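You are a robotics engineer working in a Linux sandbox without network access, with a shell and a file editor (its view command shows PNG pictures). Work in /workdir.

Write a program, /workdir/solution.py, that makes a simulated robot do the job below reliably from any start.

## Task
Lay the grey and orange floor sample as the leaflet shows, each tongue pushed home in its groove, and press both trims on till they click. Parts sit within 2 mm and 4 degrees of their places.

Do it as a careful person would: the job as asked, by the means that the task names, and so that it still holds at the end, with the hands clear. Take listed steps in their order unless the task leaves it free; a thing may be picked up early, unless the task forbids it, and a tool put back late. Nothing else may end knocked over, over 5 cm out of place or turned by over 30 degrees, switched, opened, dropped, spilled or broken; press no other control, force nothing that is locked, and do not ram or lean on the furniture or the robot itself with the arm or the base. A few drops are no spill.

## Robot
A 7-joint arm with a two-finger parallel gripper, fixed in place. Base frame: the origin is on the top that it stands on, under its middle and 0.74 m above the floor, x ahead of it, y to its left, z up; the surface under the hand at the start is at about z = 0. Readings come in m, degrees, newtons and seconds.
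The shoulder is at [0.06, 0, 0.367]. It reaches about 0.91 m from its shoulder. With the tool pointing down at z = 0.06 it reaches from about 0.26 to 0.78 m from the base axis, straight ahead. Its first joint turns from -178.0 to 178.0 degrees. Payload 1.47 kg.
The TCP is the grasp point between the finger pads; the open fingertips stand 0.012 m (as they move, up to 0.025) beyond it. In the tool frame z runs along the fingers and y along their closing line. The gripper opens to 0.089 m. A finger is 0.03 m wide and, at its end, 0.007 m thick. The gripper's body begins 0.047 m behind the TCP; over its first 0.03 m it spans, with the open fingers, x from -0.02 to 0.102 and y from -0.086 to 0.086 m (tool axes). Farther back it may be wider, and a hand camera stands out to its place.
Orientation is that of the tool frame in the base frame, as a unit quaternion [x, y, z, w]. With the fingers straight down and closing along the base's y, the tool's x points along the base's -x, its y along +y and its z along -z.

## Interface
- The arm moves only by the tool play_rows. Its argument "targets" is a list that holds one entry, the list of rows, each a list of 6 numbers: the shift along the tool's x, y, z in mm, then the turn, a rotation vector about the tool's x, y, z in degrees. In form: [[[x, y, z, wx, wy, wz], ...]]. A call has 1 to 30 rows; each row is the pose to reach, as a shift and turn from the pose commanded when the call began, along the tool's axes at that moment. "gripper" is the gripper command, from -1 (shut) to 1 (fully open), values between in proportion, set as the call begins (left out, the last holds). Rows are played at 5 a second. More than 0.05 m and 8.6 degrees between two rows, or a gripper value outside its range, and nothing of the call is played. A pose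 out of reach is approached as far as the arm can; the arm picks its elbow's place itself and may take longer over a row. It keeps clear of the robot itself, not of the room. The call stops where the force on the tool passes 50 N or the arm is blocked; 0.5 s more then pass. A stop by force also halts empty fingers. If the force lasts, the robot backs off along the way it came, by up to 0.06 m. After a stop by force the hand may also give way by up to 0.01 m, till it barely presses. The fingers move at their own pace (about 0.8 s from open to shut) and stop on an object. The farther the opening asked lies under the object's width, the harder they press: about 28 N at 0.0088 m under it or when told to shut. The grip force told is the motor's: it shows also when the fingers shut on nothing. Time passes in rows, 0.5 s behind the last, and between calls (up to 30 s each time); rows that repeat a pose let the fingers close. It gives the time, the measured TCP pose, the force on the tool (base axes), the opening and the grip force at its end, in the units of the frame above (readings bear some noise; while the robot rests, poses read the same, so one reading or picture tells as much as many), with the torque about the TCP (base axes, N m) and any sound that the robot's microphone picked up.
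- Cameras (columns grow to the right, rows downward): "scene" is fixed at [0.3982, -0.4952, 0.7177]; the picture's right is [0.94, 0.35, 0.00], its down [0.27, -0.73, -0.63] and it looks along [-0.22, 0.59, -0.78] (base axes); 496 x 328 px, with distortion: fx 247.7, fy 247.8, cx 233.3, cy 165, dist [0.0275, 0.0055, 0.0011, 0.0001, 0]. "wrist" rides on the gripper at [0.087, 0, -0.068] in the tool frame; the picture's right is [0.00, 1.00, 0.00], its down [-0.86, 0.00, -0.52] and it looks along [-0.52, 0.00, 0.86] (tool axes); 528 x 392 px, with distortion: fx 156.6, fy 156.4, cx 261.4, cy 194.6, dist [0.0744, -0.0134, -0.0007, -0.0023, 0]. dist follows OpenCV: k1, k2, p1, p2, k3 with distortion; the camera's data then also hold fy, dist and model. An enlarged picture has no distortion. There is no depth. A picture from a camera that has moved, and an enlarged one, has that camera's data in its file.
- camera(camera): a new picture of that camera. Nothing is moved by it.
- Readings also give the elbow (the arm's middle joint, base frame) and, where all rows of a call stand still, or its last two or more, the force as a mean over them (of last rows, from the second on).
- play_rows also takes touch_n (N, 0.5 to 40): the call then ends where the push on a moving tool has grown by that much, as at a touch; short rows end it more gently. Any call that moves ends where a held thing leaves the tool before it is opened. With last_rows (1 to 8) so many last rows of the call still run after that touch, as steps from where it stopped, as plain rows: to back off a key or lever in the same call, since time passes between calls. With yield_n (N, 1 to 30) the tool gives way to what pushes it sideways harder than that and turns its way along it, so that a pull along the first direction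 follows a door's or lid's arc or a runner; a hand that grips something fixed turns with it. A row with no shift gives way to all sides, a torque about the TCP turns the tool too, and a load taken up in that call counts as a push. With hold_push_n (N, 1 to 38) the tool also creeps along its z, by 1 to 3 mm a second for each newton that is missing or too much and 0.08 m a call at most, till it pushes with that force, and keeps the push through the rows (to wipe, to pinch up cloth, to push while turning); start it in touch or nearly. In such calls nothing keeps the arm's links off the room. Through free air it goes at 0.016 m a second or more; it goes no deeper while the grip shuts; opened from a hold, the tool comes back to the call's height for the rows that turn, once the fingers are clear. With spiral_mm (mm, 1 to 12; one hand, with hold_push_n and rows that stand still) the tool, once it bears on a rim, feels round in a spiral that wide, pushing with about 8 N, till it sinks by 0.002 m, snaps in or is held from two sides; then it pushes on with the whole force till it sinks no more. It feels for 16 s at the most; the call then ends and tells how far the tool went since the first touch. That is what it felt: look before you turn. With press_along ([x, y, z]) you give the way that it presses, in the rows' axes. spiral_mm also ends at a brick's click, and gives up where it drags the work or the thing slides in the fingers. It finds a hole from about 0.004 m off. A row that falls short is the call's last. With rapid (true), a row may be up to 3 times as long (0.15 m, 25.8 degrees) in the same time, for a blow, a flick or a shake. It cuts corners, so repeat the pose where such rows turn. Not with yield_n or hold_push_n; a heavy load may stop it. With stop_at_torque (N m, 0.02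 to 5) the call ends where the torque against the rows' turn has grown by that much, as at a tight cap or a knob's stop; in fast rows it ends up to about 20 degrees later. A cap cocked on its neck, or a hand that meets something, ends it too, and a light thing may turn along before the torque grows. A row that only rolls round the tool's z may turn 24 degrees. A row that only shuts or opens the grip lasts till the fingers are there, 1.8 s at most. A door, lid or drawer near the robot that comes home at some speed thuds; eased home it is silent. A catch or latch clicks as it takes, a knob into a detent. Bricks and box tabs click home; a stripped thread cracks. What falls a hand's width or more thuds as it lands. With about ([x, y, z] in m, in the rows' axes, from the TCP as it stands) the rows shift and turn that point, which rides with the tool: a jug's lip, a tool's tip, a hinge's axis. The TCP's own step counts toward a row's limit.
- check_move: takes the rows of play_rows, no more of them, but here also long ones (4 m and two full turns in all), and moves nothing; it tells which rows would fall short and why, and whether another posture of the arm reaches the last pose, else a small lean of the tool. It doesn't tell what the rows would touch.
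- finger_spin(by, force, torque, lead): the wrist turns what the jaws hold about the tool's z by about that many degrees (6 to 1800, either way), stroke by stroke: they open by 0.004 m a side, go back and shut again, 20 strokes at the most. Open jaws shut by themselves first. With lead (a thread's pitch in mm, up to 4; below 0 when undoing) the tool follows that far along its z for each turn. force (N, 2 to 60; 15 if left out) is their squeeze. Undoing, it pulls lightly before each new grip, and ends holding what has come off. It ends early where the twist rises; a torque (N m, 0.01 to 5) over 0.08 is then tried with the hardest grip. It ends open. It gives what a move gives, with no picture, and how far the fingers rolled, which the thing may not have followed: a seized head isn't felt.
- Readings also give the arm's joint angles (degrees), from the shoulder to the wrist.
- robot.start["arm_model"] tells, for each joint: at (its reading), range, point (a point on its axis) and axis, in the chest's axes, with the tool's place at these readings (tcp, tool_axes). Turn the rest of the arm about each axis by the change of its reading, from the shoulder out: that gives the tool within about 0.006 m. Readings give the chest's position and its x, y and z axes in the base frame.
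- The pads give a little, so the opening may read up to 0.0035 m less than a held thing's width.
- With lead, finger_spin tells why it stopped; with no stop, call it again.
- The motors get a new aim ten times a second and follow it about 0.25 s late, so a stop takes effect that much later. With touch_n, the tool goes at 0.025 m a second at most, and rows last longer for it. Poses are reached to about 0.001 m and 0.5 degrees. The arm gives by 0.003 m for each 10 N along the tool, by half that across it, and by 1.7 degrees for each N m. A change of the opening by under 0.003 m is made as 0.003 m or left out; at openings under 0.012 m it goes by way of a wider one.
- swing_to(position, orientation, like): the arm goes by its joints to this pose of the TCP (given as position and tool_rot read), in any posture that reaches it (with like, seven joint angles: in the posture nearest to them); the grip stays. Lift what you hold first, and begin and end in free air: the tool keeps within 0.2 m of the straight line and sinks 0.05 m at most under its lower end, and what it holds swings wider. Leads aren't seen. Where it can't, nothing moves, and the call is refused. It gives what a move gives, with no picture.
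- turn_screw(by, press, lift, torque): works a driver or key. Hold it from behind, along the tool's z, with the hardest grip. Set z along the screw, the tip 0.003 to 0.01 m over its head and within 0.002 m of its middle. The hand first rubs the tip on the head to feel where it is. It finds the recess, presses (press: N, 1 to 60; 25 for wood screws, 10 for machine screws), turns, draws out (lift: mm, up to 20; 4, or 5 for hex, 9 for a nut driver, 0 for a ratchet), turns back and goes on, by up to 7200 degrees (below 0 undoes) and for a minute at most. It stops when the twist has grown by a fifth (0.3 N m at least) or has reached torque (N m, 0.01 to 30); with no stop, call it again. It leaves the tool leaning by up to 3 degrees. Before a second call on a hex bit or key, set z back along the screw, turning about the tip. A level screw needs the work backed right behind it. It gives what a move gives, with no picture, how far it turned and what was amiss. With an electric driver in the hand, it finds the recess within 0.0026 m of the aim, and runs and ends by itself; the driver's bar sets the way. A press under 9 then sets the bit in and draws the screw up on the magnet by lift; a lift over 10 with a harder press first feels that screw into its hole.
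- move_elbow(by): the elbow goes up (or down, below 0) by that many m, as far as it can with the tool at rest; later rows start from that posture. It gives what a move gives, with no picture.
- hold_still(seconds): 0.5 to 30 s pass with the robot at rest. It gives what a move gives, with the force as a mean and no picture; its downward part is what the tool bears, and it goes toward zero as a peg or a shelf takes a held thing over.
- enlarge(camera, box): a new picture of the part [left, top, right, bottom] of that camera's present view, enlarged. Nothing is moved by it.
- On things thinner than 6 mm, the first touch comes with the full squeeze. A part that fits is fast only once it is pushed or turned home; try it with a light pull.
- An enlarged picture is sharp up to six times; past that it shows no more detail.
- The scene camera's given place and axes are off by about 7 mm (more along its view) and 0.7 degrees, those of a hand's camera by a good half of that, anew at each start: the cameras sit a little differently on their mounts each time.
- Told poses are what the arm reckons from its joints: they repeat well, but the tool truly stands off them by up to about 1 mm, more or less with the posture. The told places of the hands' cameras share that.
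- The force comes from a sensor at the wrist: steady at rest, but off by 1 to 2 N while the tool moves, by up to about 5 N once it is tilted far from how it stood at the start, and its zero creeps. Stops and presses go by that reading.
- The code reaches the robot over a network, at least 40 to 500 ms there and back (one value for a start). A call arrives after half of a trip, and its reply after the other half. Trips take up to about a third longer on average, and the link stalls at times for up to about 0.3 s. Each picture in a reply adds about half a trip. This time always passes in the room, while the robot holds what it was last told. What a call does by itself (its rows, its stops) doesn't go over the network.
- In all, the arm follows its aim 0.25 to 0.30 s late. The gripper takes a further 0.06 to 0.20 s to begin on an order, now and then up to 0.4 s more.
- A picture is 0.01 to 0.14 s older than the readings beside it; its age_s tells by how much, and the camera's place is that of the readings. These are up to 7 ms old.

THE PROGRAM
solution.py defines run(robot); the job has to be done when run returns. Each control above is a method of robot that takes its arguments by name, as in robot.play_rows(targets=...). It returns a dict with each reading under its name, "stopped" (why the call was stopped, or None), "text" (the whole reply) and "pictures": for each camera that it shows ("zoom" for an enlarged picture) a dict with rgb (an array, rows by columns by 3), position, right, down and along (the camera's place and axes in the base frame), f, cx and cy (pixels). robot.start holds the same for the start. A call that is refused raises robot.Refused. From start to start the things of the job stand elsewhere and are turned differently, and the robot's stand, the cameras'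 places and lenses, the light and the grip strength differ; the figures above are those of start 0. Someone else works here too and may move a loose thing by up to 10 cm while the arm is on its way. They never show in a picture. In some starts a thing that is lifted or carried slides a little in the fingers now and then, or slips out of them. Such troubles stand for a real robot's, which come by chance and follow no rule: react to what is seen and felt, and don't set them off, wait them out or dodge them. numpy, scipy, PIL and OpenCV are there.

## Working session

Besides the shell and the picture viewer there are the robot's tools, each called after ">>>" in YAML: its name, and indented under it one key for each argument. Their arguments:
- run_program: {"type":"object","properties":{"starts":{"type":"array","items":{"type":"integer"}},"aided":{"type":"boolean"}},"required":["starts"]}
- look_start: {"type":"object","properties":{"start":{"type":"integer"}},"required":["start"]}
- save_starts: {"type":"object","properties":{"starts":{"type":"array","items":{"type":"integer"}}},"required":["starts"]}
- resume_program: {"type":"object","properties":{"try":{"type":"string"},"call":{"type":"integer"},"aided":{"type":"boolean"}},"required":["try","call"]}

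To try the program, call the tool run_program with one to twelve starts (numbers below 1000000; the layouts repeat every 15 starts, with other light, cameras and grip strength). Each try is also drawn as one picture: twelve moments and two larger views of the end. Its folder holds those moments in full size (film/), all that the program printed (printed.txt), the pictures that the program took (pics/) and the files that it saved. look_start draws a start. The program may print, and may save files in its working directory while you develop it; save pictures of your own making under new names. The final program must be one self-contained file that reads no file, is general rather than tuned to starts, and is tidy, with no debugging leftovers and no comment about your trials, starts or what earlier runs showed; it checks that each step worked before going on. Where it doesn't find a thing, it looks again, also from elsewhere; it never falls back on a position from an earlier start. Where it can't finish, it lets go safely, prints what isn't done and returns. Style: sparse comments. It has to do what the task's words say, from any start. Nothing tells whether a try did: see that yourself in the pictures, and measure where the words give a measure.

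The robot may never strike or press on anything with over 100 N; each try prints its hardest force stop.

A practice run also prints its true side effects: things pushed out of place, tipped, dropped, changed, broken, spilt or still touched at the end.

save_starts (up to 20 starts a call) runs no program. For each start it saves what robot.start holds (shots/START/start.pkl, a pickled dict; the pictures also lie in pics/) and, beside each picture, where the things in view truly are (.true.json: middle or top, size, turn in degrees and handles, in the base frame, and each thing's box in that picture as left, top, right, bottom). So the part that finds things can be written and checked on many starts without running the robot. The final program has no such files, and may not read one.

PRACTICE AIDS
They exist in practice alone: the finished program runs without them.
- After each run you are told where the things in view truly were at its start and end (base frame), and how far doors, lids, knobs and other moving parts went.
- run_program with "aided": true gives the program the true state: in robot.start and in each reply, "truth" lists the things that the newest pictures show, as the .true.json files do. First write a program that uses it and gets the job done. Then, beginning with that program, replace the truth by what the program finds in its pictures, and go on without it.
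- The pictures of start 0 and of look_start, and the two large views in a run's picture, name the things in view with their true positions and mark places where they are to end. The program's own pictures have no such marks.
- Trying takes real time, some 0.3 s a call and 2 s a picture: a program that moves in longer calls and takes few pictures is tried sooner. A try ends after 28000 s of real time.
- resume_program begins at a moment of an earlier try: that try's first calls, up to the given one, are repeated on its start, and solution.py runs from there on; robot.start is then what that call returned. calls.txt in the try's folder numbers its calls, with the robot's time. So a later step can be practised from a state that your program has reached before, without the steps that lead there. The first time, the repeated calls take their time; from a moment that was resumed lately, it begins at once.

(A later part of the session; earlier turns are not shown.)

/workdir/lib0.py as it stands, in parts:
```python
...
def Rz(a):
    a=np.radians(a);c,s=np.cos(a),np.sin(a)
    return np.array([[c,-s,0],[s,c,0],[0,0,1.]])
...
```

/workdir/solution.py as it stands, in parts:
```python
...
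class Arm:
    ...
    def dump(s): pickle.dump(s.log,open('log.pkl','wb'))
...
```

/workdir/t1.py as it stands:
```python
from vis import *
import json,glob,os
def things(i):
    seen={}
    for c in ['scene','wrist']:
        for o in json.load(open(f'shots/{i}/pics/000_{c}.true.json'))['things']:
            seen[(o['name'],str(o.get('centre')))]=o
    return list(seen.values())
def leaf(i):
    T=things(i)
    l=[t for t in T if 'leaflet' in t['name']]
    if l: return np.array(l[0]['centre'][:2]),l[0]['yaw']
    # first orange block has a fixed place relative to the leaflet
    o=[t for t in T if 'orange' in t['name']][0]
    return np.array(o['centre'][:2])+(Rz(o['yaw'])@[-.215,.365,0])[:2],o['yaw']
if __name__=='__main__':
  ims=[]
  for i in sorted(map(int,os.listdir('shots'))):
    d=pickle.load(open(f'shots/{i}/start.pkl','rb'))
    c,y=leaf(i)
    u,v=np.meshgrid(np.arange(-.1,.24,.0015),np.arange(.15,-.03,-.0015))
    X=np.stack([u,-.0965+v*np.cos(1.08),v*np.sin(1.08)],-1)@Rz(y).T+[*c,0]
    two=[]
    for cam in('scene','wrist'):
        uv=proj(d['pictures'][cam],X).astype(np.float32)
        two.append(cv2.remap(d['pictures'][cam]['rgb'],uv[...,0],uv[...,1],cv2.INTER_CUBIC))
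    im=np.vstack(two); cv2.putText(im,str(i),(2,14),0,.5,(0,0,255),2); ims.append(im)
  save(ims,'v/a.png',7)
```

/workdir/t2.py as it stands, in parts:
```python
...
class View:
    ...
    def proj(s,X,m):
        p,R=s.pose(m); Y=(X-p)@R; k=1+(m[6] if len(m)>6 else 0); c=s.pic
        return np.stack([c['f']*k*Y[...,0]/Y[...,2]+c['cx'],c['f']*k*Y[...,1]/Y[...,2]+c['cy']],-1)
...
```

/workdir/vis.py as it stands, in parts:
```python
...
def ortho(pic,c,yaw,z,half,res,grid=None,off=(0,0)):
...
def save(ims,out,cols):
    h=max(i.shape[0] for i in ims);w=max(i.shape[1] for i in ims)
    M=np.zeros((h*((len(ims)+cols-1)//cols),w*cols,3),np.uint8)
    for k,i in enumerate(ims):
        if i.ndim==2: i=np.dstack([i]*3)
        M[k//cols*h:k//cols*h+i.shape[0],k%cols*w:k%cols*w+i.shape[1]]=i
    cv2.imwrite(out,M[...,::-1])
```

View /workdir/v/a.png

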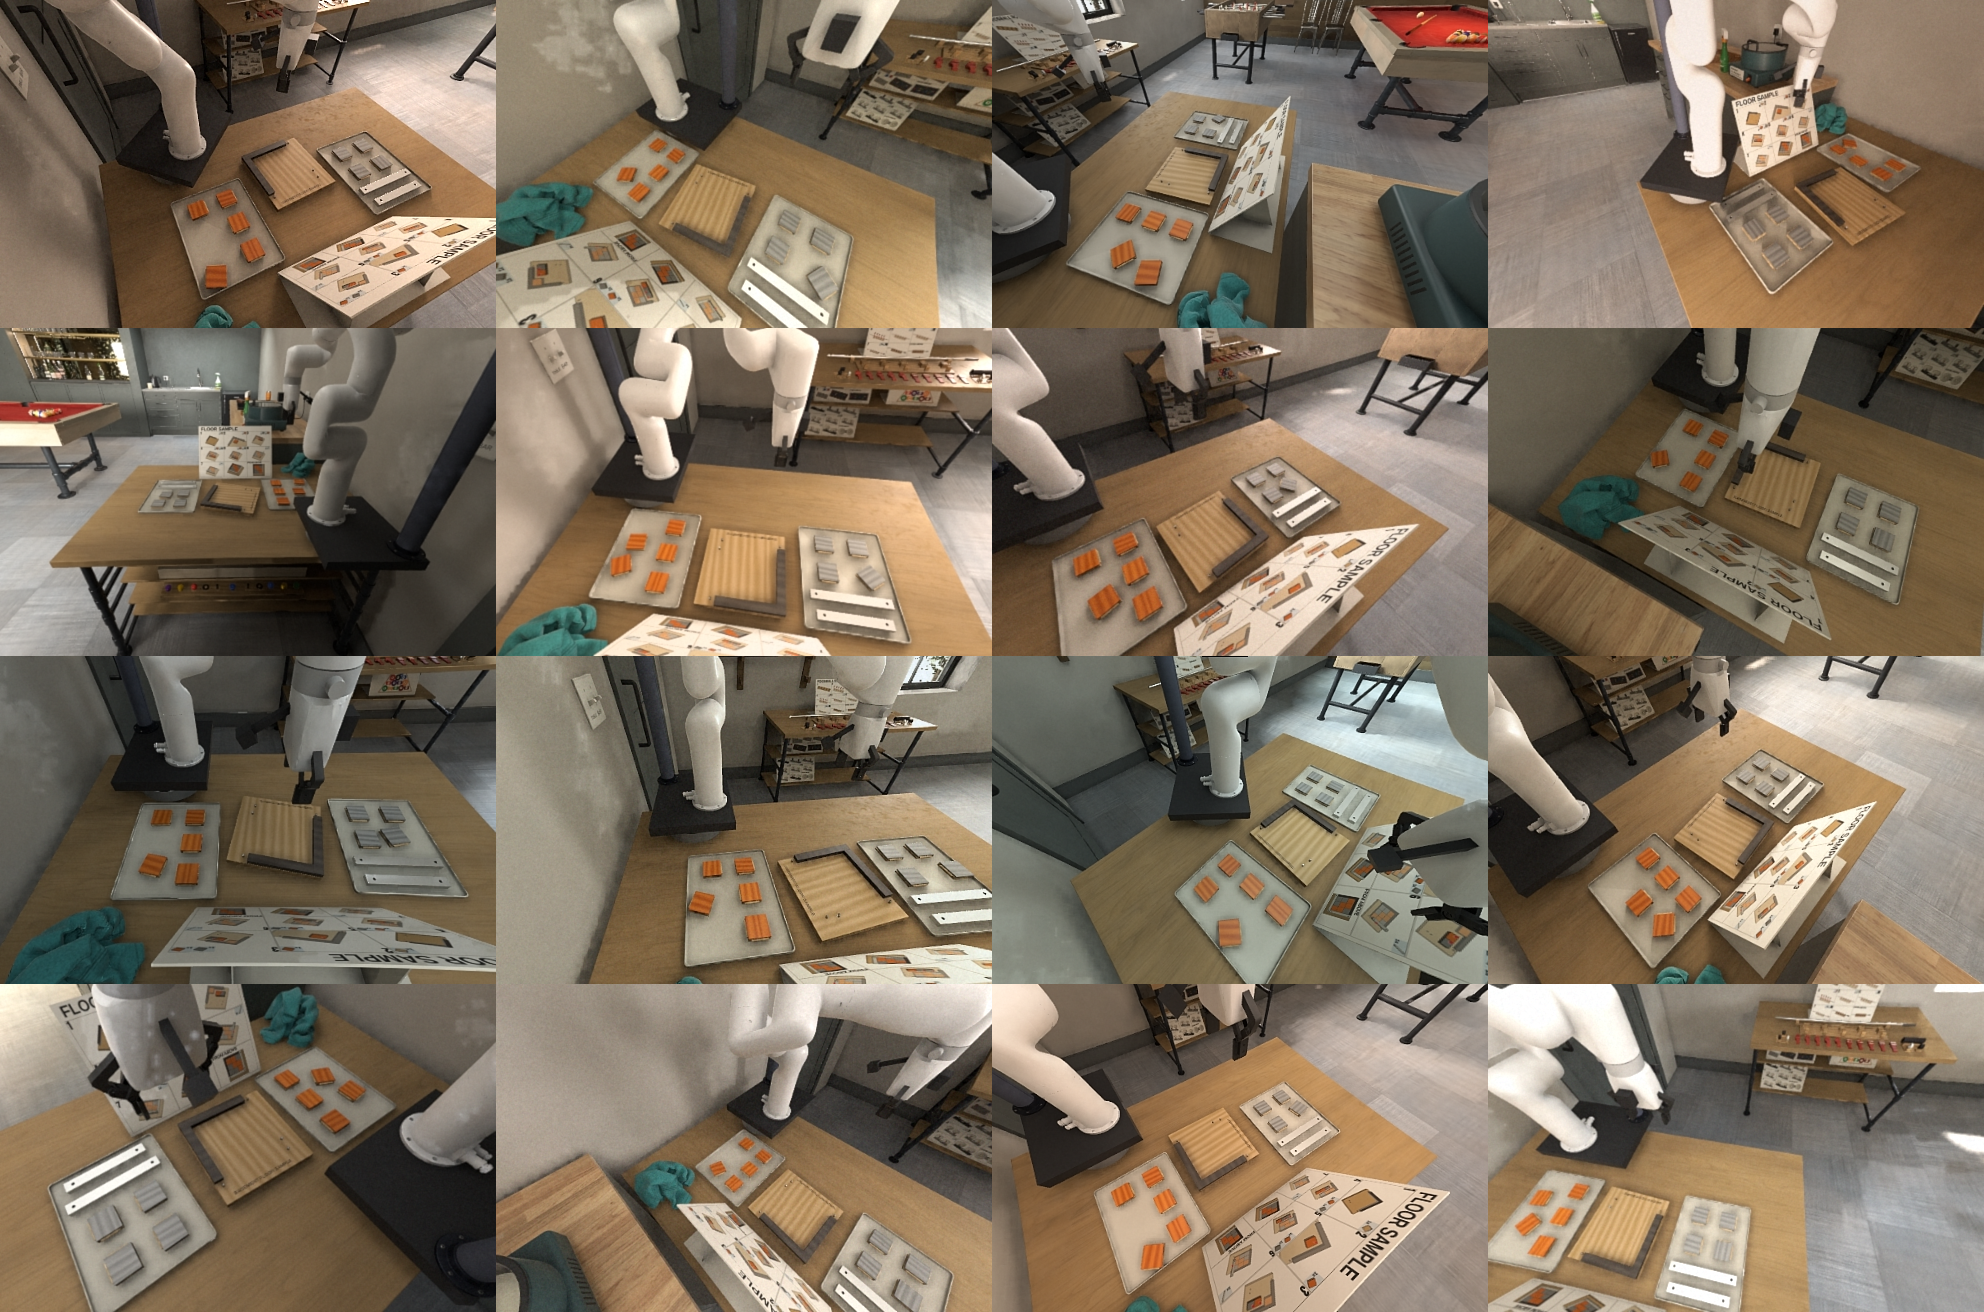

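View /workdir/v/b.png

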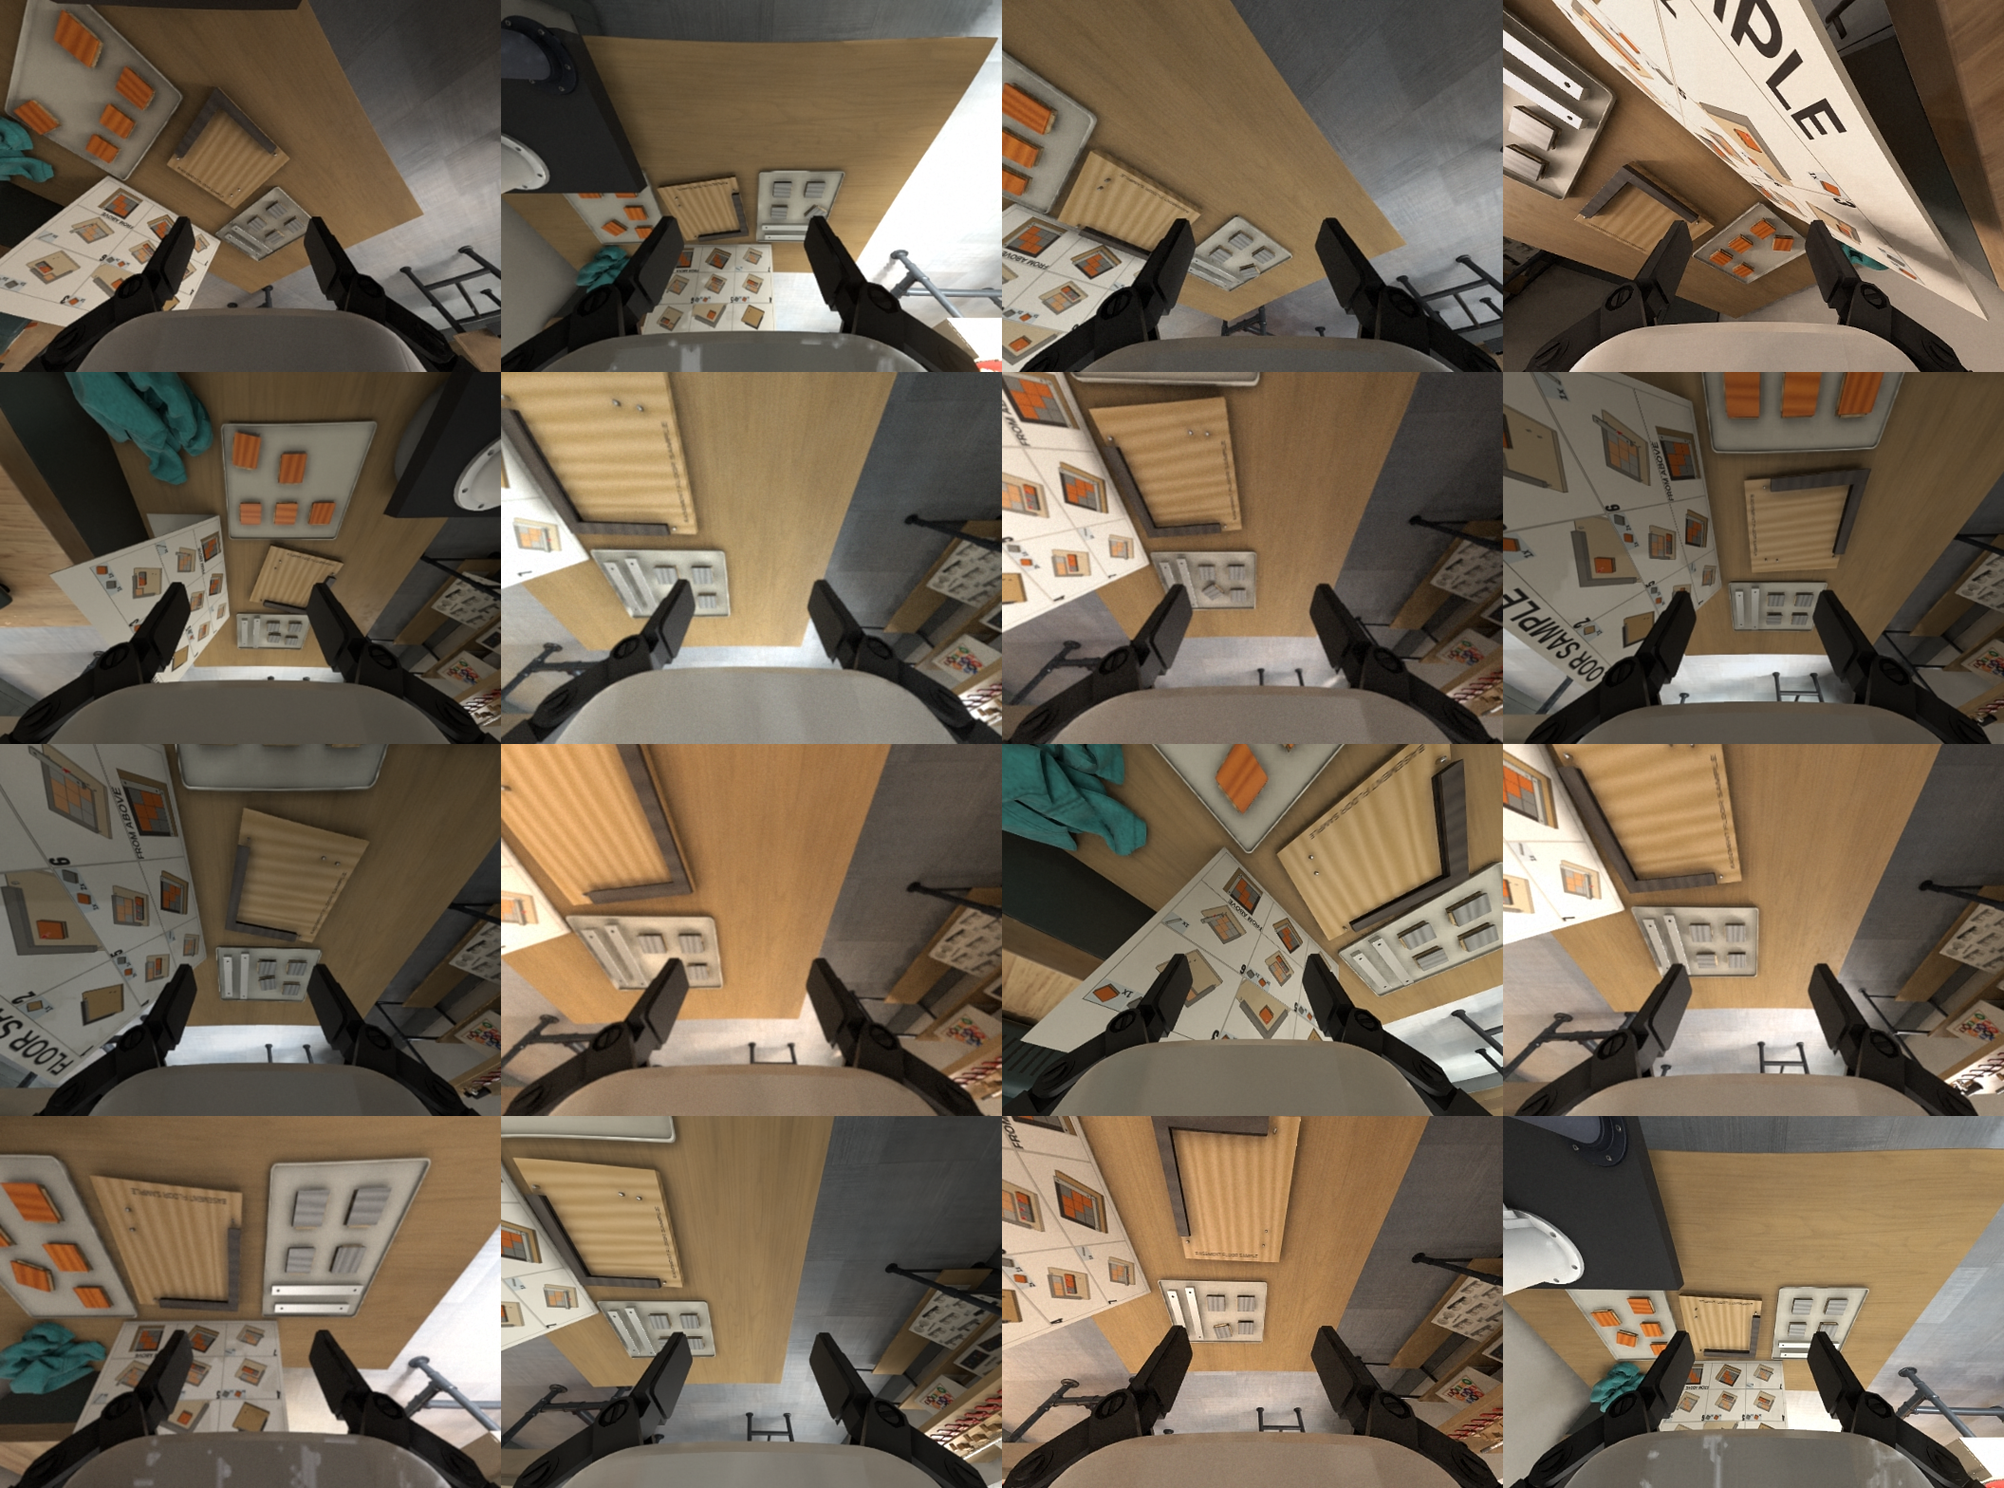

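```bash
cd /workdir && cat > t4.py <<'E'
from t1 import *
L=pickle.load(open('runs/010_start0/log.pkl','rb'))
def balls(op):
    h=op/2
    B=[(s*.008,t*(h+.005),.01,.011) for s in(-1,1) for t in(-1,1)]
    B+=[(0,t*y,z,r) for t in(-1,1) for y,z,r in((h+.012,-.018,.017),(h+.022,-.055,.022),(.02,-.095,.04),(.02,-.125,.04))]
    B+=[(.087,0,-.075,.026),(.06,0,-.115,.015),(-.05,0,-.115,.028),(0,0,-.17,.048),(0,0,-.22,.052),(0,0,-.27,.06)]
    return np.array(B)
ims=[]
for l in L[:4]:
    im=cv2.resize(l['pic']['rgb'],None,fx=2,fy=2); B=balls(l['op']); X=B[:,:3]@l['R'].T+l['p']; uv=proj(l['pic'],X)*2
    d=(X-l['pic']['position'])@l['pic']['along']
    for u,r in zip(uv,B[:,3]/d*l['pic']['f']*2): cv2.circle(im,tuple(int(x) for x in u),int(r),(0,255,0),1)
    ims.append(im[:600,200:800])
save(ims,'v/a.png',2)
print(set(tuple(t['foot_top_z']) for i in os.listdir('shots') for t in things(i) if 'board' in t['name']))
ims=[]
for i in (8,10,1,3):
    d=pickle.load(open(f'shots/{i}/start.pkl','rb')); c,y=leaf(i)
    ims.append(ortho(d['pictures']['scene'],c,y,0,.85,.0027,.1,(0,-.2)))
save(ims,'v/b.png',2)
for i in range(15):
    c,y=leaf(i)
    print(i,[(t['name'][:8],np.round((np.array(t['centre'][:2])-c)@Rz(y)[:2,:2],2).tolist(),t['size']) for t in things(i) if not any(k in t['name'] for k in('block','trim','leaflet','tray'))])
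E
python t4.py
```

```text
{(0.0, 0.034)}
0 [('sample b', [-0.03, -0.38], [0.24, 0.24, 0.034])]
1 [('sample b', [-0.02, -0.28], [0.24, 0.24, 0.034])]
2 [('sample b', [0.0, -0.25], [0.24, 0.24, 0.034])]Traceback (most recent call last):
  File "/workdir/t4.py", line 24, in <module>
    print(i,[(t['name'][:8],np.round((np.array(t['centre'][:2])-c)@Rz(y)[:2,:2],2).tolist(),t['size']) for t in things(i) if not any(k in t['name'] for k in('block','trim','leaflet','tray'))])
                                                                                            ~^^^^^^^^
KeyError: 'size'
```

View /workdir/v/a.png

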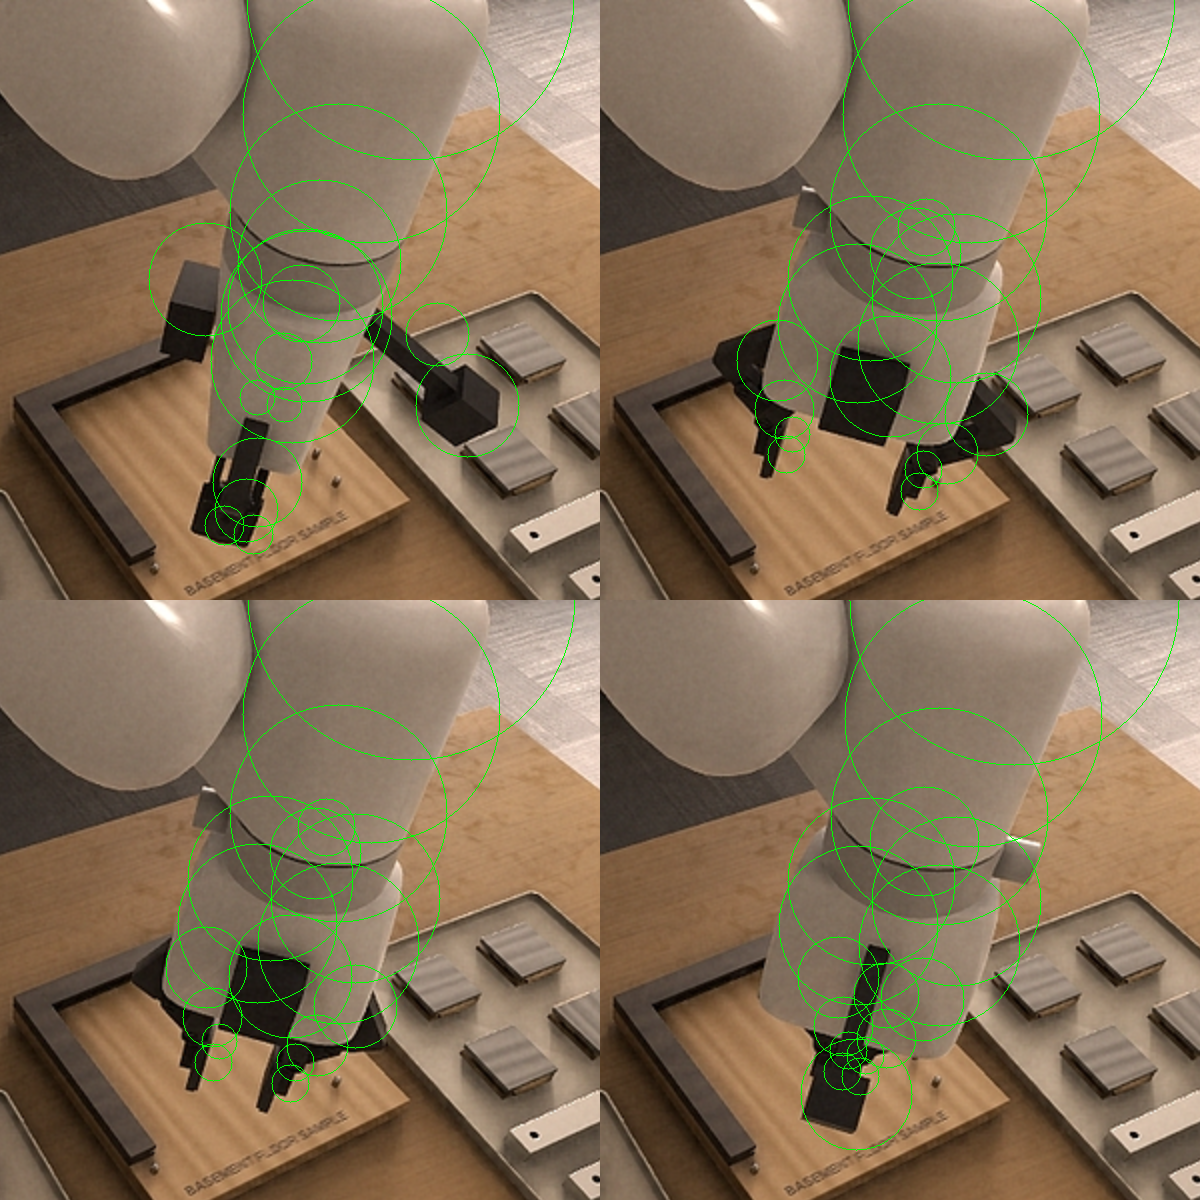

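View /workdir/v/b.png

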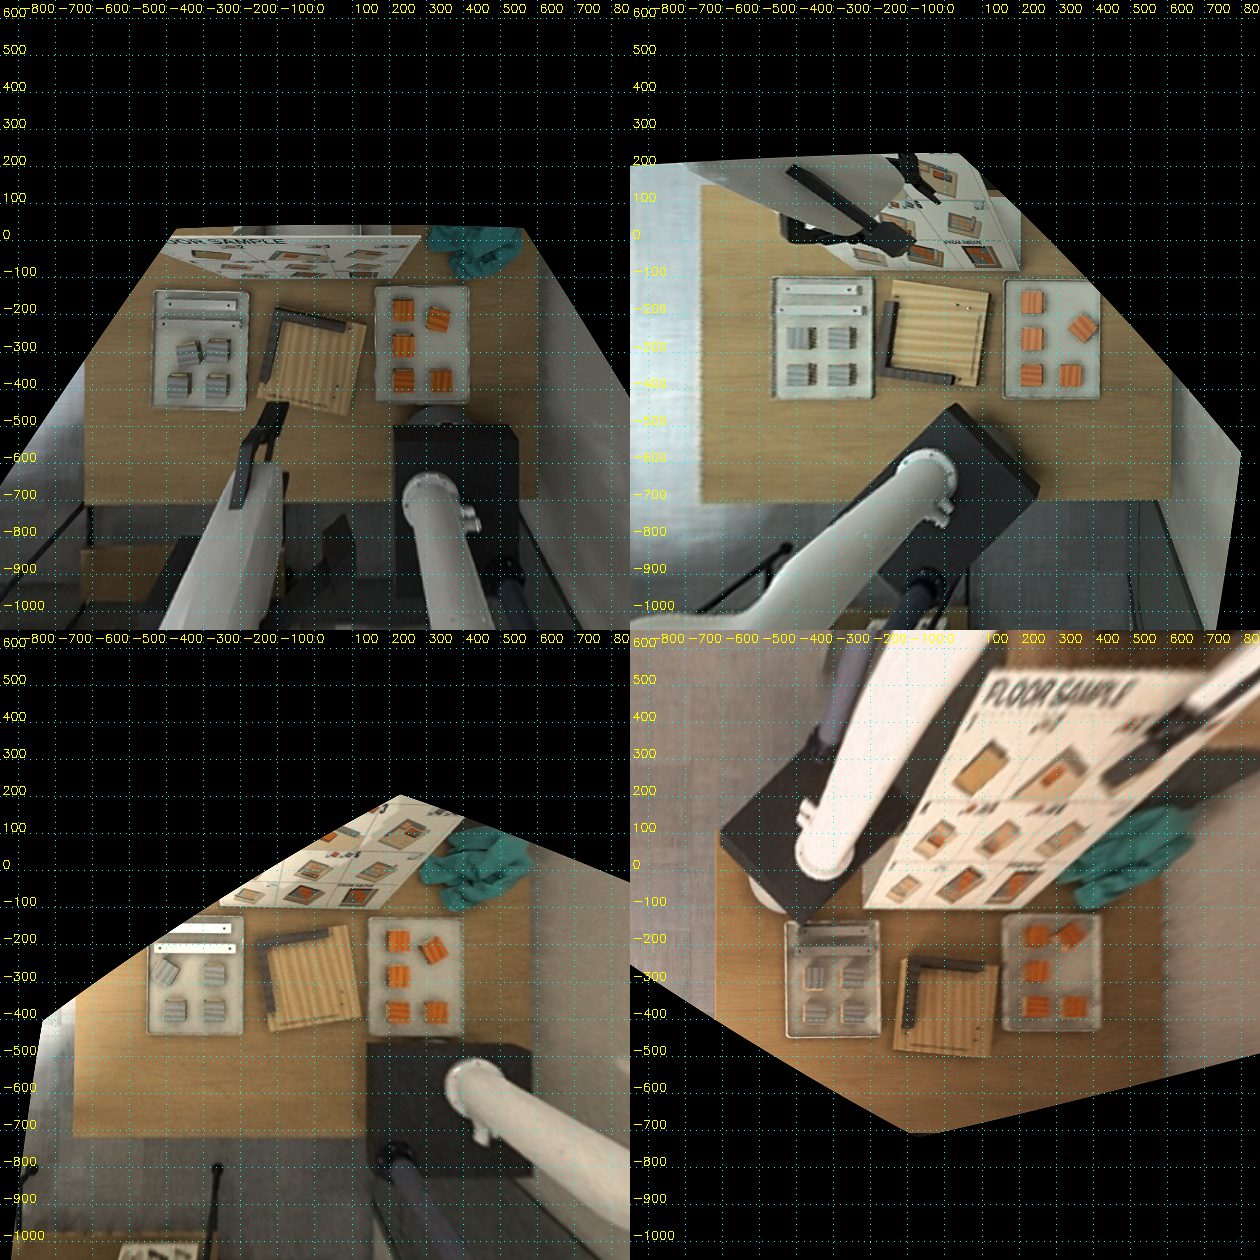

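```bash
mkdir -p /workdir/src && cd /workdir/src && cat > p0_head.py <<'E'
"""Lays the floor blocks as the leaflet shows and clicks both trims on.

Poses are 4x4 matrices; lengths are in metres, angles in degrees. A part's origin is the
middle of its top face. The board's fence, and a block's tongues, lie on its -x and +y sides.
"""
from itertools import product

import cv2
import numpy as np
from numpy.linalg import inv, norm
from scipy.optimize import least_squares
from scipy.spatial.transform import Rotation

PATTERN = (("orange", "orange", "grey"), ("grey", "orange", "orange"), ("grey", "grey", "orange"))
SIDE, THICK, TONGUE = 0.054, 0.014, 0.003
SIZES = {"orange": (SIDE, SIDE), "grey": (SIDE, SIDE), "short": (0.186, 0.024), "long": (0.210, 0.024)}
TRAY_Z, BOARD_Z, PIN_Z, FLOOR_Z = 0.004, 0.020, 0.031, 0.034
SHOULDER = np.array([0.06, 0.0, 0.367])
WRIST = 0.247
HIGH = 0.34


class Trouble(Exception):
    """A step did not work; it may be tried again."""


# ---------------------------------------------------------------- geometry

def frame(x=0.0, y=0.0, z=0.0, yaw=0.0):
    c, s = np.cos(np.radians(yaw)), np.sin(np.radians(yaw))
    return np.array([[c, -s, 0, x], [s, c, 0, y], [0, 0, 1, z], [0, 0, 0, 1]])


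def twist(v):
    """Pose (or poses) from a shift and a rotation vector."""
    v = np.asarray(v, float)
    T = np.zeros(v.shape[:-1] + (4, 4))
    T[..., :3, :3] = Rotation.from_rotvec(v[..., 3:], degrees=True).as_matrix()
    T[..., :3, 3], T[..., 3, 3] = v[..., :3], 1
    return T


def untwist(T):
    return np.r_[T[:3, 3], Rotation.from_matrix(T[:3, :3]).as_rotvec(degrees=True)]


def apply(T, points):
    return np.asarray(points, float) @ T[:3, :3].T + T[:3, 3]


def wrap(angle, period=360):
    return (angle + period / 2) % period - period / 2


def bearing(v):
    return np.degrees(np.arctan2(v[1], v[0]))


def unit(angle):
    return frame(yaw=angle)[:3, 0]


def gap(A, B):
    """Distance and angle between two poses."""
    d = untwist(inv(A) @ B)
    return norm(d[:3]), norm(d[3:])


def corners(xs, ys, zs):
    return np.array(list(product(xs, ys, zs)), float)


def outline(kind):
    a, b = np.array(SIZES[kind]) / 2
    return corners((-a, a), (-b, b), (0, -THICK))


def hand(point, heading, lean=0.0):
    """Tool pointing down, camera toward heading, fingers tipped toward heading by lean."""
    return frame(*point, heading) @ np.diag([1.0, -1, -1, 1]) @ twist([0, 0, 0, 0, lean, 0])


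def fingertip(opening):
    """How far the fingertips stand beyond the TCP."""
    return np.interp(opening, [0, 0.024, 0.040, 0.057, 0.066, 0.089],
                     [0.0242, 0.0249, 0.0240, 0.0214, 0.0196, 0.0120])


def polar(T):
    """Azimuth and radius of the wrist, TCP height, roll against the azimuth, and tilt."""
    wrist = T[:3, 3] - WRIST * T[:3, 2] - SHOULDER
    heading = bearing(T[:3, 1]) + 90
    tilt = untwist(inv(hand((0, 0, 0), heading)) @ T)[3:]
    return np.r_[bearing(wrist), norm(wrist[:2]), T[2, 3], wrap(heading - bearing(wrist)), tilt]


def unpolar(c):
    T = hand((0, 0, c[2]), c[0] + c[3]) @ twist(np.r_[0, 0, 0, c[4:]])
    T[:2, 3] = (SHOULDER + c[1] * unit(c[0]) + WRIST * T[:3, 2])[:2]
    return T


E
cat > p1_arm.py <<'E'
# ---------------------------------------------------------------- arm

def box_distance(points, low, high):
    d = np.maximum(np.subtract(low, points), points - np.asarray(high))
    return norm(np.maximum(d, 0), axis=-1) + np.minimum(d.max(axis=-1), 0)


def post_distance(points, x, y, radius, top):
    return np.maximum(np.hypot(points[:, 0] - x, points[:, 1] - y) - radius, points[:, 2] - top)


def hand_balls(opening):
    """Spheres (x, y, z, radius) that cover the hand and wrist; the first six are the fingers."""
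    half = opening / 2
    balls = [(x, s * (half + 0.004), 0.012, 0.01) for x in (-0.007, 0.007) for s in (-1, 1)]
    for y, z, radius in ((half + 0.01, -0.014, 0.017), (0.55 * half + 0.04, -0.05, 0.024),
                         (0.022, -0.08, 0.034), (0.02, -0.125, 0.038)):
        balls += [(0, -y, z, radius), (0, y, z, radius)]
    return balls + [(0.087, 0, -0.072, 0.024), (0.055, 0, -0.1, 0.015), (-0.045, 0, -0.095, 0.028),
                    (0, 0, -0.17, 0.048), (0, 0, -0.22, 0.052), (0, 0, -0.27, 0.06)]


class Arm:
    """Moves the tool along paths that keep clear of the stand and the leaflet."""

    def __init__(self, robot):
        self.robot = robot
        self.leaflet = None
        self.load = None
        self.read(robot.start)

    def read(self, reply):
        self.reply = reply
        self.pose = frame(*reply["position"])
        self.pose[:3, :3] = Rotation.from_quat(reply["tool_rot"]).as_matrix()
        self.opening = reply["opening"]
        return reply

    def rows(self, poses):
        return [[(untwist(inv(self.pose) @ T) * [1000, 1000, 1000, 1, 1, 1]).tolist() for T in poses]]

    def play(self, poses, opening=None, **options):
        """Plays the poses; returns why it stopped, or None."""
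        if opening is not None:
            options["gripper"] = float(np.clip(opening / 0.0889 * 2 - 1, -1, 1))
        for i in range(0, len(poses), 20):
            stopped = self.read(self.robot.play_rows(targets=self.rows(poses[i:i + 20]), **options))["stopped"]
            if stopped:
                return stopped
        return None

    def grip(self, opening):
        self.play([self.pose], opening)

    @staticmethod
    def line(start, goal, step):
        d = untwist(inv(start) @ goal)
        n = int(max(1, np.ceil(norm(d[:3]) / step), np.ceil(norm(d[3:]) / 7.5)))
        return [start @ twist(d * (i + 1) / n) for i in range(n)]

    def settle(self, goal, stopped):
        if not stopped and 0.0006 < gap(self.pose, goal)[0] < 0.015:
            stopped = self.play(self.line(self.pose, goal, 0.01))
        distance, angle = gap(self.pose, goal)
        if stopped or distance > 0.003 or angle > 2:
            raise Trouble(stopped or "the arm fell short of its goal")

    def slide(self, goal, step=0.02, opening=None):
        self.settle(goal, self.play(self.line(self.pose, goal, step), opening))

    def rise(self, height, step=0.015):
        self.slide(frame(z=height) @ self.pose, step)

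    def feel(self, goal, force=4.0, step=0.002, creep=0.004):
        """Goes straight toward goal, slowest at the end; tells whether it touched something."""
        d = untwist(inv(self.pose) @ goal)
        near = self.pose @ twist(d * max(0, 1 - creep / max(norm(d[:3]), 1e-6)))
        return bool(self.play(self.line(self.pose, near, step) + self.line(near, goal, 0.001), touch_n=force))

    def spare(self, T, opening, load):
        """Room to spare at a tool pose: outer reach, inner reach, roll, obstacles, table."""
        c = polar(T)
        inward = -unit(c[0]) + T[:3, 2] * (unit(c[0]) @ T[:3, 2])
        joint = T[:3, 3] - WRIST * T[:3, 2] + 0.076 * inward / norm(inward)
        balls = np.array(hand_balls(opening))
        points, radii = apply(T, balls[:, :3]), balls[:, 3]
        table = (points[6:, 2] - radii[6:]).min() - FLOOR_Z
        points, radii = np.vstack([points, joint]), np.r_[radii, 0.06]
        if load is not None:
            kind, held = load
            rim = outline(kind)[::2] - [0, 0, THICK / 2]
            rim = np.concatenate([np.linspace(rim[i], rim[i + 2], 9) for i in (0, 1)])
            points, radii = np.vstack([points, apply(T @ held, rim)]), np.r_[radii, [THICK / 2] * len(rim)]
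        distance = np.min([box_distance(points, (-0.14, -0.135, 0.07), (0.14, 0.21, 0.1)),
                           post_distance(points, 0, 0, 0.12, 0.1), post_distance(points, 0.06, 0, 0.065, 0.45),
                           post_distance(points, -0.11, 0.17, 0.05, 2)], axis=0)
        if self.leaflet is not None:
            local = apply(inv(self.leaflet), points)
            distance = np.minimum(distance, np.maximum(box_distance(local, (-0.21, 0, -1), (0.21, 0.2, 0.27)),
                                                       local @ [0, -0.866, 0.5]))
        return np.array([0.645 - norm(joint - SHOULDER), c[1] - 0.195, (165 - abs(c[3])) / 1000,
                         (distance - radii).min(), 3 * table])

    def strain(self, T, opening, load=None):
        """0 for an easy pose, growing as the room to spare shrinks, and infinite without any."""
        spare = self.spare(T, opening, load)
        if spare.min() < 0:
            return np.inf
        cost = (np.maximum(0, 1 - spare / [0.03, 0.04, 0.04, 0.04, 0.03]) ** 2).sum()
        if self.leaflet is not None:
            camera = apply(inv(self.leaflet) @ T, (0.087, 0, -0.072))
            cost += 0.5 * (camera[1] > -0.025 and camera[2] < 0.14)
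        return cost

    def here(self):
        c = polar(self.pose)
        roll = -self.reply["joint angles"][6]
        c[3] = roll + wrap(c[3] - roll)
        return c

    def routes(self, a, b, floor, opening, load):
        """Clear paths between two polar poses that cross over at TCP height floor or higher."""
        need = np.minimum(0.012, np.minimum(*(self.spare(unpolar(c), opening, load) for c in (a, b))) - 0.002)
        need[2] = -1
        for height, radius in product((floor, floor + 0.07, max(floor, HIGH)), (None, 0.32, 0.42, 0.25, 0.52)):
            way = np.array([a, a, a, b, b, b])
            way[1:5, 2] = np.maximum(way[1:5, 2], height)
            if radius:
                way[2:4, 1] = radius
            poses = []
            for c, d in zip(way, np.diff(way, axis=0)):
                tilt = norm(d[4:])
                length = norm([np.radians(d[0]) * (c[1] + max(0, d[1])), d[1], d[2]])
                turn = abs(d[0] + d[3]) + tilt
                length += WRIST * np.radians(tilt + turn * np.radians(norm(c[4:]) + tilt))
                n = int(np.ceil(max(length / 0.03, turn / 7.5) - 1e-6))
                poses += [unpolar(c + d * (i + 1) / n) for i in range(n)]
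            if all((self.spare(T, opening, load) >= need).all() for T in poses):
                yield poses or [unpolar(b)]

    def can_follow(self, poses):
        picked = np.unique(np.linspace(0, len(poses) - 1, 30).round().astype(int))
        try:
            return not self.robot.check_move(targets=self.rows([poses[i] for i in picked])).get("would fall short")
        except self.robot.Refused:
            return False

    def travel(self, goal, floor, opening=None, then=()):
        """Goes to goal if the arm can follow a clear path there and on through the poses then."""
        width = self.opening if opening is None else max(opening, self.opening)
        for _, poses in zip(range(3), self.routes(self.here(), polar(goal), floor, width, self.load)):
            if self.can_follow(poses + list(then)):
                self.settle(goal, self.play(poses, opening))
                return True
        return False

    def travel_to_best(self, options, floor, opening=None):
        """Options are (cost, goal, later poses, anything); goes to the cheapest that works."""
        options = sorted((o for o in options if np.isfinite(o[0])), key=lambda o: o[0])
        for option in options[:8]:
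            if self.travel(option[1], floor, opening, option[2]):
                return option
        raise Trouble("no way to reach the spot")

    def turn_cost(self, T):
        return abs(polar(T)[3] - self.here()[3]) / 900


E
cat > p2_view.py <<'E'
# ---------------------------------------------------------------- pictures

def camera_pose(picture):
    T = frame(*picture["position"])
    axes = np.array([picture["right"], picture["down"], picture["along"]]).T
    T[:3, :3] = Rotation.from_matrix(axes).as_matrix()
    return T


class View:
    """An undistorted picture as log brightness and two colour differences."""

    def __init__(self, picture, mount):
        self.told, self.mount = camera_pose(picture), mount
        self.f, self.centre = picture["f"], np.array([picture["cx"], picture["cy"]])
        rgb = np.asarray(picture["rgb"], np.float32)
        r, g, b = cv2.split(np.log(rgb + 8))
        self.image = cv2.merge([(r + g + b) / 3, 1.5 * (r - g), 1.5 * (g - b)])
        self.free = np.ones(rgb.shape[:2], np.uint8)

    @property
    def pose(self):
        return self.told @ self.mount

    def project(self, points):
        local = apply(inv(self.pose), points)
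        return self.f * local[..., :2] / np.maximum(local[..., 2:], 1e-3) + self.centre


E
cat > ../gather.py <<'E'
import pickle
class Job:
    def __init__(self, robot):
        self.robot, self.arm, self.mount = robot, Arm(robot), np.eye(4)
        self.eye = inv(self.arm.pose) @ camera_pose(robot.start["pictures"]["wrist"])
        self.log=[]; self.truth={}
        self.note(robot.start)
    def note(self,r):
        for t in r.get('truth',[]):
            if 'centre' in t: self.truth[(t['name'],tuple(np.round(t['centre'],2)))]=t
    def look(self, points=None, camera="wrist", tag=''):
        lens = self.robot.start["pictures"][camera]
        size = np.array(lens["rgb"].shape[1::-1])
        low, high = np.zeros(2), size
        if points is not None:
            pose = self.arm.pose @ self.eye @ self.mount if camera == "wrist" else camera_pose(lens)
            local = apply(inv(pose), points)
            flat = local[:, :2] / np.maximum(local[:, 2:], 0.3 * norm(local, axis=1, keepdims=True))
            r2 = np.minimum((flat ** 2).sum(axis=1, keepdims=True), 3)
            pixels = lens["f"] * flat * (1 + lens["dist"][0] * r2 + lens["dist"][1] * r2 ** 2) + [lens["cx"], lens["cy"]]
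            low, high = np.clip(pixels.min(axis=0), 0, size - 30), np.clip(pixels.max(axis=0), 30, size)
        r=self.robot.enlarge(camera=camera, box=[int(v) for v in (*low, *np.ceil(high))]); self.note(r)
        self.log.append(dict(tag=tag,pic=r['pictures']['zoom'],tool=self.arm.pose,opening=self.arm.opening,cam=camera,q=self.arm.reply['joint angles'],pts=points))
    def hover(self, point, floor, cost=lambda T: 0):
        arm, options = self.arm, []
        for heading, lean in product(range(0, 360, 15), (0, 15, 30)):
            T = hand((0, 0, 0), heading, lean)
            T[:3, 3] = point - (T @ self.eye @ self.mount)[:3, 3]
            options.append((arm.strain(T, arm.opening) + arm.turn_cost(T) + lean / 40 + cost(T), T, ()))
        return arm.travel_to_best(options, floor)
def run(robot):
    j=Job(robot); a=j.arm
    try:
        a.rise(max(0.001,HIGH-a.pose[2,3]),0.03)
        j.look(tag='first'); j.look(camera='scene',tag='scene')
        get=lambda n:[t for t in j.truth.values() if n in t['name'] and 'tray' not in t['name']]
        b=get('board')[0]; B=frame(*b['centre'][:2],0,b['yaw']); c=B[:3,3]
        ring=apply(B,corners((-.135,.135),(-.135,.135),(.02,)))
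        az=bearing(c-SHOULDER)
        for rel in (-90,0,90)[::1 if a.here()[3]<0 else -1]:
            T=hand(c+[0,0,HIGH]-.03*unit(az),az+rel)
            assert a.travel(T,HIGH),'high'
            j.look(tag='high'); j.look(ring,tag='highboard')
        o=get('orange floor'); l=get('leaflet')
        if l: Lf=frame(*l[0]['centre'][:2],0,l[0]['yaw'])@frame(0,-.0965)
        a.leaflet=Lf
        used=[]
        for k in range(4):
            off=.03*unit(90*k+45)
            o=j.hover(c+off+[0,0,.25-.015*k],.12,lambda T:sum(max(0,1-abs(wrap(polar(T)[3]-u))/80) for u in used)); used.append(polar(a.pose)[3])
            j.look(ring,tag='lowboard')
        print('used',np.round(used))
        for s in(1,-1):
            p=c+s*.3*Lf[:3,0]
            j.hover(p+[0,0,.36],.12); j.look(p+corners((-.2,.2),(-.2,.2),(.018,)),tag='scan')
            parts=get('orange floor') if s>0 else get('grey floor')+get('trim')
            for t in parts:
                p=np.r_[t['centre'][:2],.018]; h=.065 if 'block' in t['name'] else .125
                try: o=j.hover(p+[0,0,.2],.12)
                except Trouble as e: print('FAIL',t['name'],p,e); continue
                j.look(p+corners((-h,h),(-h,h),(0,)),tag='part'); j.log[-1]['thing']=t
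                if o[0]>.4: print(t['name'],p,round(o[0],2),polar(a.pose).round(2),np.round(a.reply['joint angles']))
    finally:
        pickle.dump((j.log,list(j.truth.values())),open('log.pkl','wb'))
E
cd .. && cat src/p0_head.py src/p1_arm.py src/p2_view.py gather.py > solution.py && python -c "import solution"
```

```text
(no output)
```

>>> run_program:
  starts: [16,18]
  aided: true

```text
start 16: the program ran to its end; ended at 67 s after 82 calls; force stops 0; side effects: none; picture: runs/011_start16/film.png
truly, at the start (base frame, m): sample board middle [0.276, 0.337, 0.017], turned -80.0 degrees; orange floor block middle [0.189, 0.102, 0.011], turned -90.0 degrees; orange floor block middle [0.185, 0.002, 0.011], turned 0.0 degrees; grey floor block middle [0.189, 0.682, 0.011], turned -90.0 degrees; grey floor block middle [0.189, 0.582, 0.011], turned -90.0 degrees; orange floor block middle [0.282, 0.098, 0.011], turned 180.0 degrees; orange floor block middle [0.35, 0.004, 0.011], turned -149.0 degrees; grey floor block middle [0.286, 0.708, 0.011], turned -32.0 degrees; grey floor block middle [0.282, 0.582, 0.011], turned -90.0 degrees; orange floor block middle [0.375, 0.098, 0.011], turned 180.0 degrees; long edge trim middle [0.35, 0.63, 0.011], turned -90.0 degrees; short edge trim middle [0.402, 0.63, 0.011], turned 0.0 degrees; trim tray middle [0.28, 0.63, 0.006], turned -90.0 degrees
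truly, at the end (base frame, m): sample board middle [0.276, 0.337, 0.017], turned -80.0 degrees; orange floor block middle [0.189, 0.102, 0.011], turned -90.0 degrees; orange floor block middle [0.185, 0.002, 0.011], turned 0.0 degrees; grey floor block middle [0.189, 0.682, 0.011], turned -90.0 degrees; grey floor block middle [0.189, 0.582, 0.011], turned -90.0 degrees; orange floor block middle [0.282, 0.098, 0.011], turned 180.0 degrees; orange floor block middle [0.35, 0.004, 0.011], turned -149.0 degrees; grey floor block middle [0.286, 0.708, 0.011], turned -32.0 degrees; grey floor block middle [0.282, 0.582, 0.011], turned -90.0 degrees; orange floor block middle [0.375, 0.098, 0.011], turned 180.0 degrees; long edge trim middle [0.35, 0.63, 0.011], turned -90.0 degrees; short edge trim middle [0.402, 0.63, 0.011], turned 0.0 degrees; trim tray middle [0.28, 0.63, 0.006], turned -90.0 degrees; floor sample leaflet middle [0.555, 0.356, 0.133], turned -91.0 degrees
used [-83.  -2.  90. 136.]
orange floor block [0.189 0.102 0.018] 0.41 [ 20.24   0.23   0.15 144.47  -0.2    0.26  -0.  ] [  27.  -28.  -10.  177.   -8.   32. -139.]
orange floor block [0.185 0.002 0.018] 1.06 [-2.2610e+01  2.3000e-01  1.3000e-01  1.5753e+02 -1.3000e-01  1.4980e+01
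 -2.0000e-02] [   4.  -25.  -31.  175.  -11.   41. -150.]

start 18: the program ran to its end; ended at 89 s after 79 calls; force stops 0; side effects: none; picture: runs/011_start18/film.png
truly, at the start (base frame, m): sample board middle [0.549, 0.031, 0.017], turned 40.0 degrees; orange floor block middle [0.714, 0.203, 0.011], turned 45.0 degrees; orange floor block middle [0.787, 0.271, 0.011], turned 135.0 degrees; grey floor block middle [0.313, -0.225, 0.011], turned 46.0 degrees; grey floor block middle [0.383, -0.153, 0.011], turned 46.0 degrees; orange floor block middle [0.651, 0.271, 0.011], turned -45.0 degrees; orange floor block middle [0.648, 0.397, 0.011], turned 175.0 degrees; grey floor block middle [0.249, -0.163, 0.011], turned 136.0 degrees; grey floor block middle [0.317, -0.089, 0.011], turned 46.0 degrees; orange floor block middle [0.585, 0.337, 0.011], turned -45.0 degrees; long edge trim middle [0.234, -0.076, 0.011], turned 46.0 degrees; short edge trim middle [0.197, -0.039, 0.011], turned 136.0 degrees; trim tray middle [0.284, -0.124, 0.006], turned 46.0 degrees; floor sample leaflet middle [0.29, 0.29, 0.133], turned 45.0 degrees
truly, at the end (base frame, m): sample board middle [0.549, 0.031, 0.017], turned 40.0 degrees; orange floor block middle [0.714, 0.203, 0.011], turned 45.0 degrees; orange floor block middle [0.787, 0.271, 0.011], turned 135.0 degrees; grey floor block middle [0.313, -0.225, 0.011], turned 46.0 degrees; grey floor block middle [0.383, -0.153, 0.011], turned 46.0 degrees; orange floor block middle [0.651, 0.271, 0.011], turned -45.0 degrees; orange floor block middle [0.648, 0.397, 0.011], turned 175.0 degrees; grey floor block middle [0.249, -0.163, 0.011], turned 136.0 degrees; grey floor block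 middle [0.317, -0.089, 0.011], turned 46.0 degrees; orange floor block middle [0.585, 0.337, 0.011], turned -45.0 degrees; long edge trim middle [0.234, -0.076, 0.011], turned 46.0 degrees; short edge trim middle [0.197, -0.039, 0.011], turned 136.0 degrees; trim tray middle [0.284, -0.124, 0.006], turned 46.0 degrees; floor sample leaflet middle [0.29, 0.29, 0.133], turned 45.0 degrees
used [-91.  -8.  84. 140.]
short edge trim [ 0.197 -0.039  0.018] 0.96 [-4.3890e+01  2.4000e-01  1.3000e-01  1.4893e+02  1.9000e-01  1.5360e+01
  3.0000e-02] [  18.  -59.  -82.  170.  -59.   64. -106.]
```

```bash
cd /workdir && sed -i '/if o\[0\]>.4/d; /print(.used/d' gather.py && cat src/p0_head.py src/p1_arm.py src/p2_view.py gather.py > solution.py
```

```text
(no output)
```

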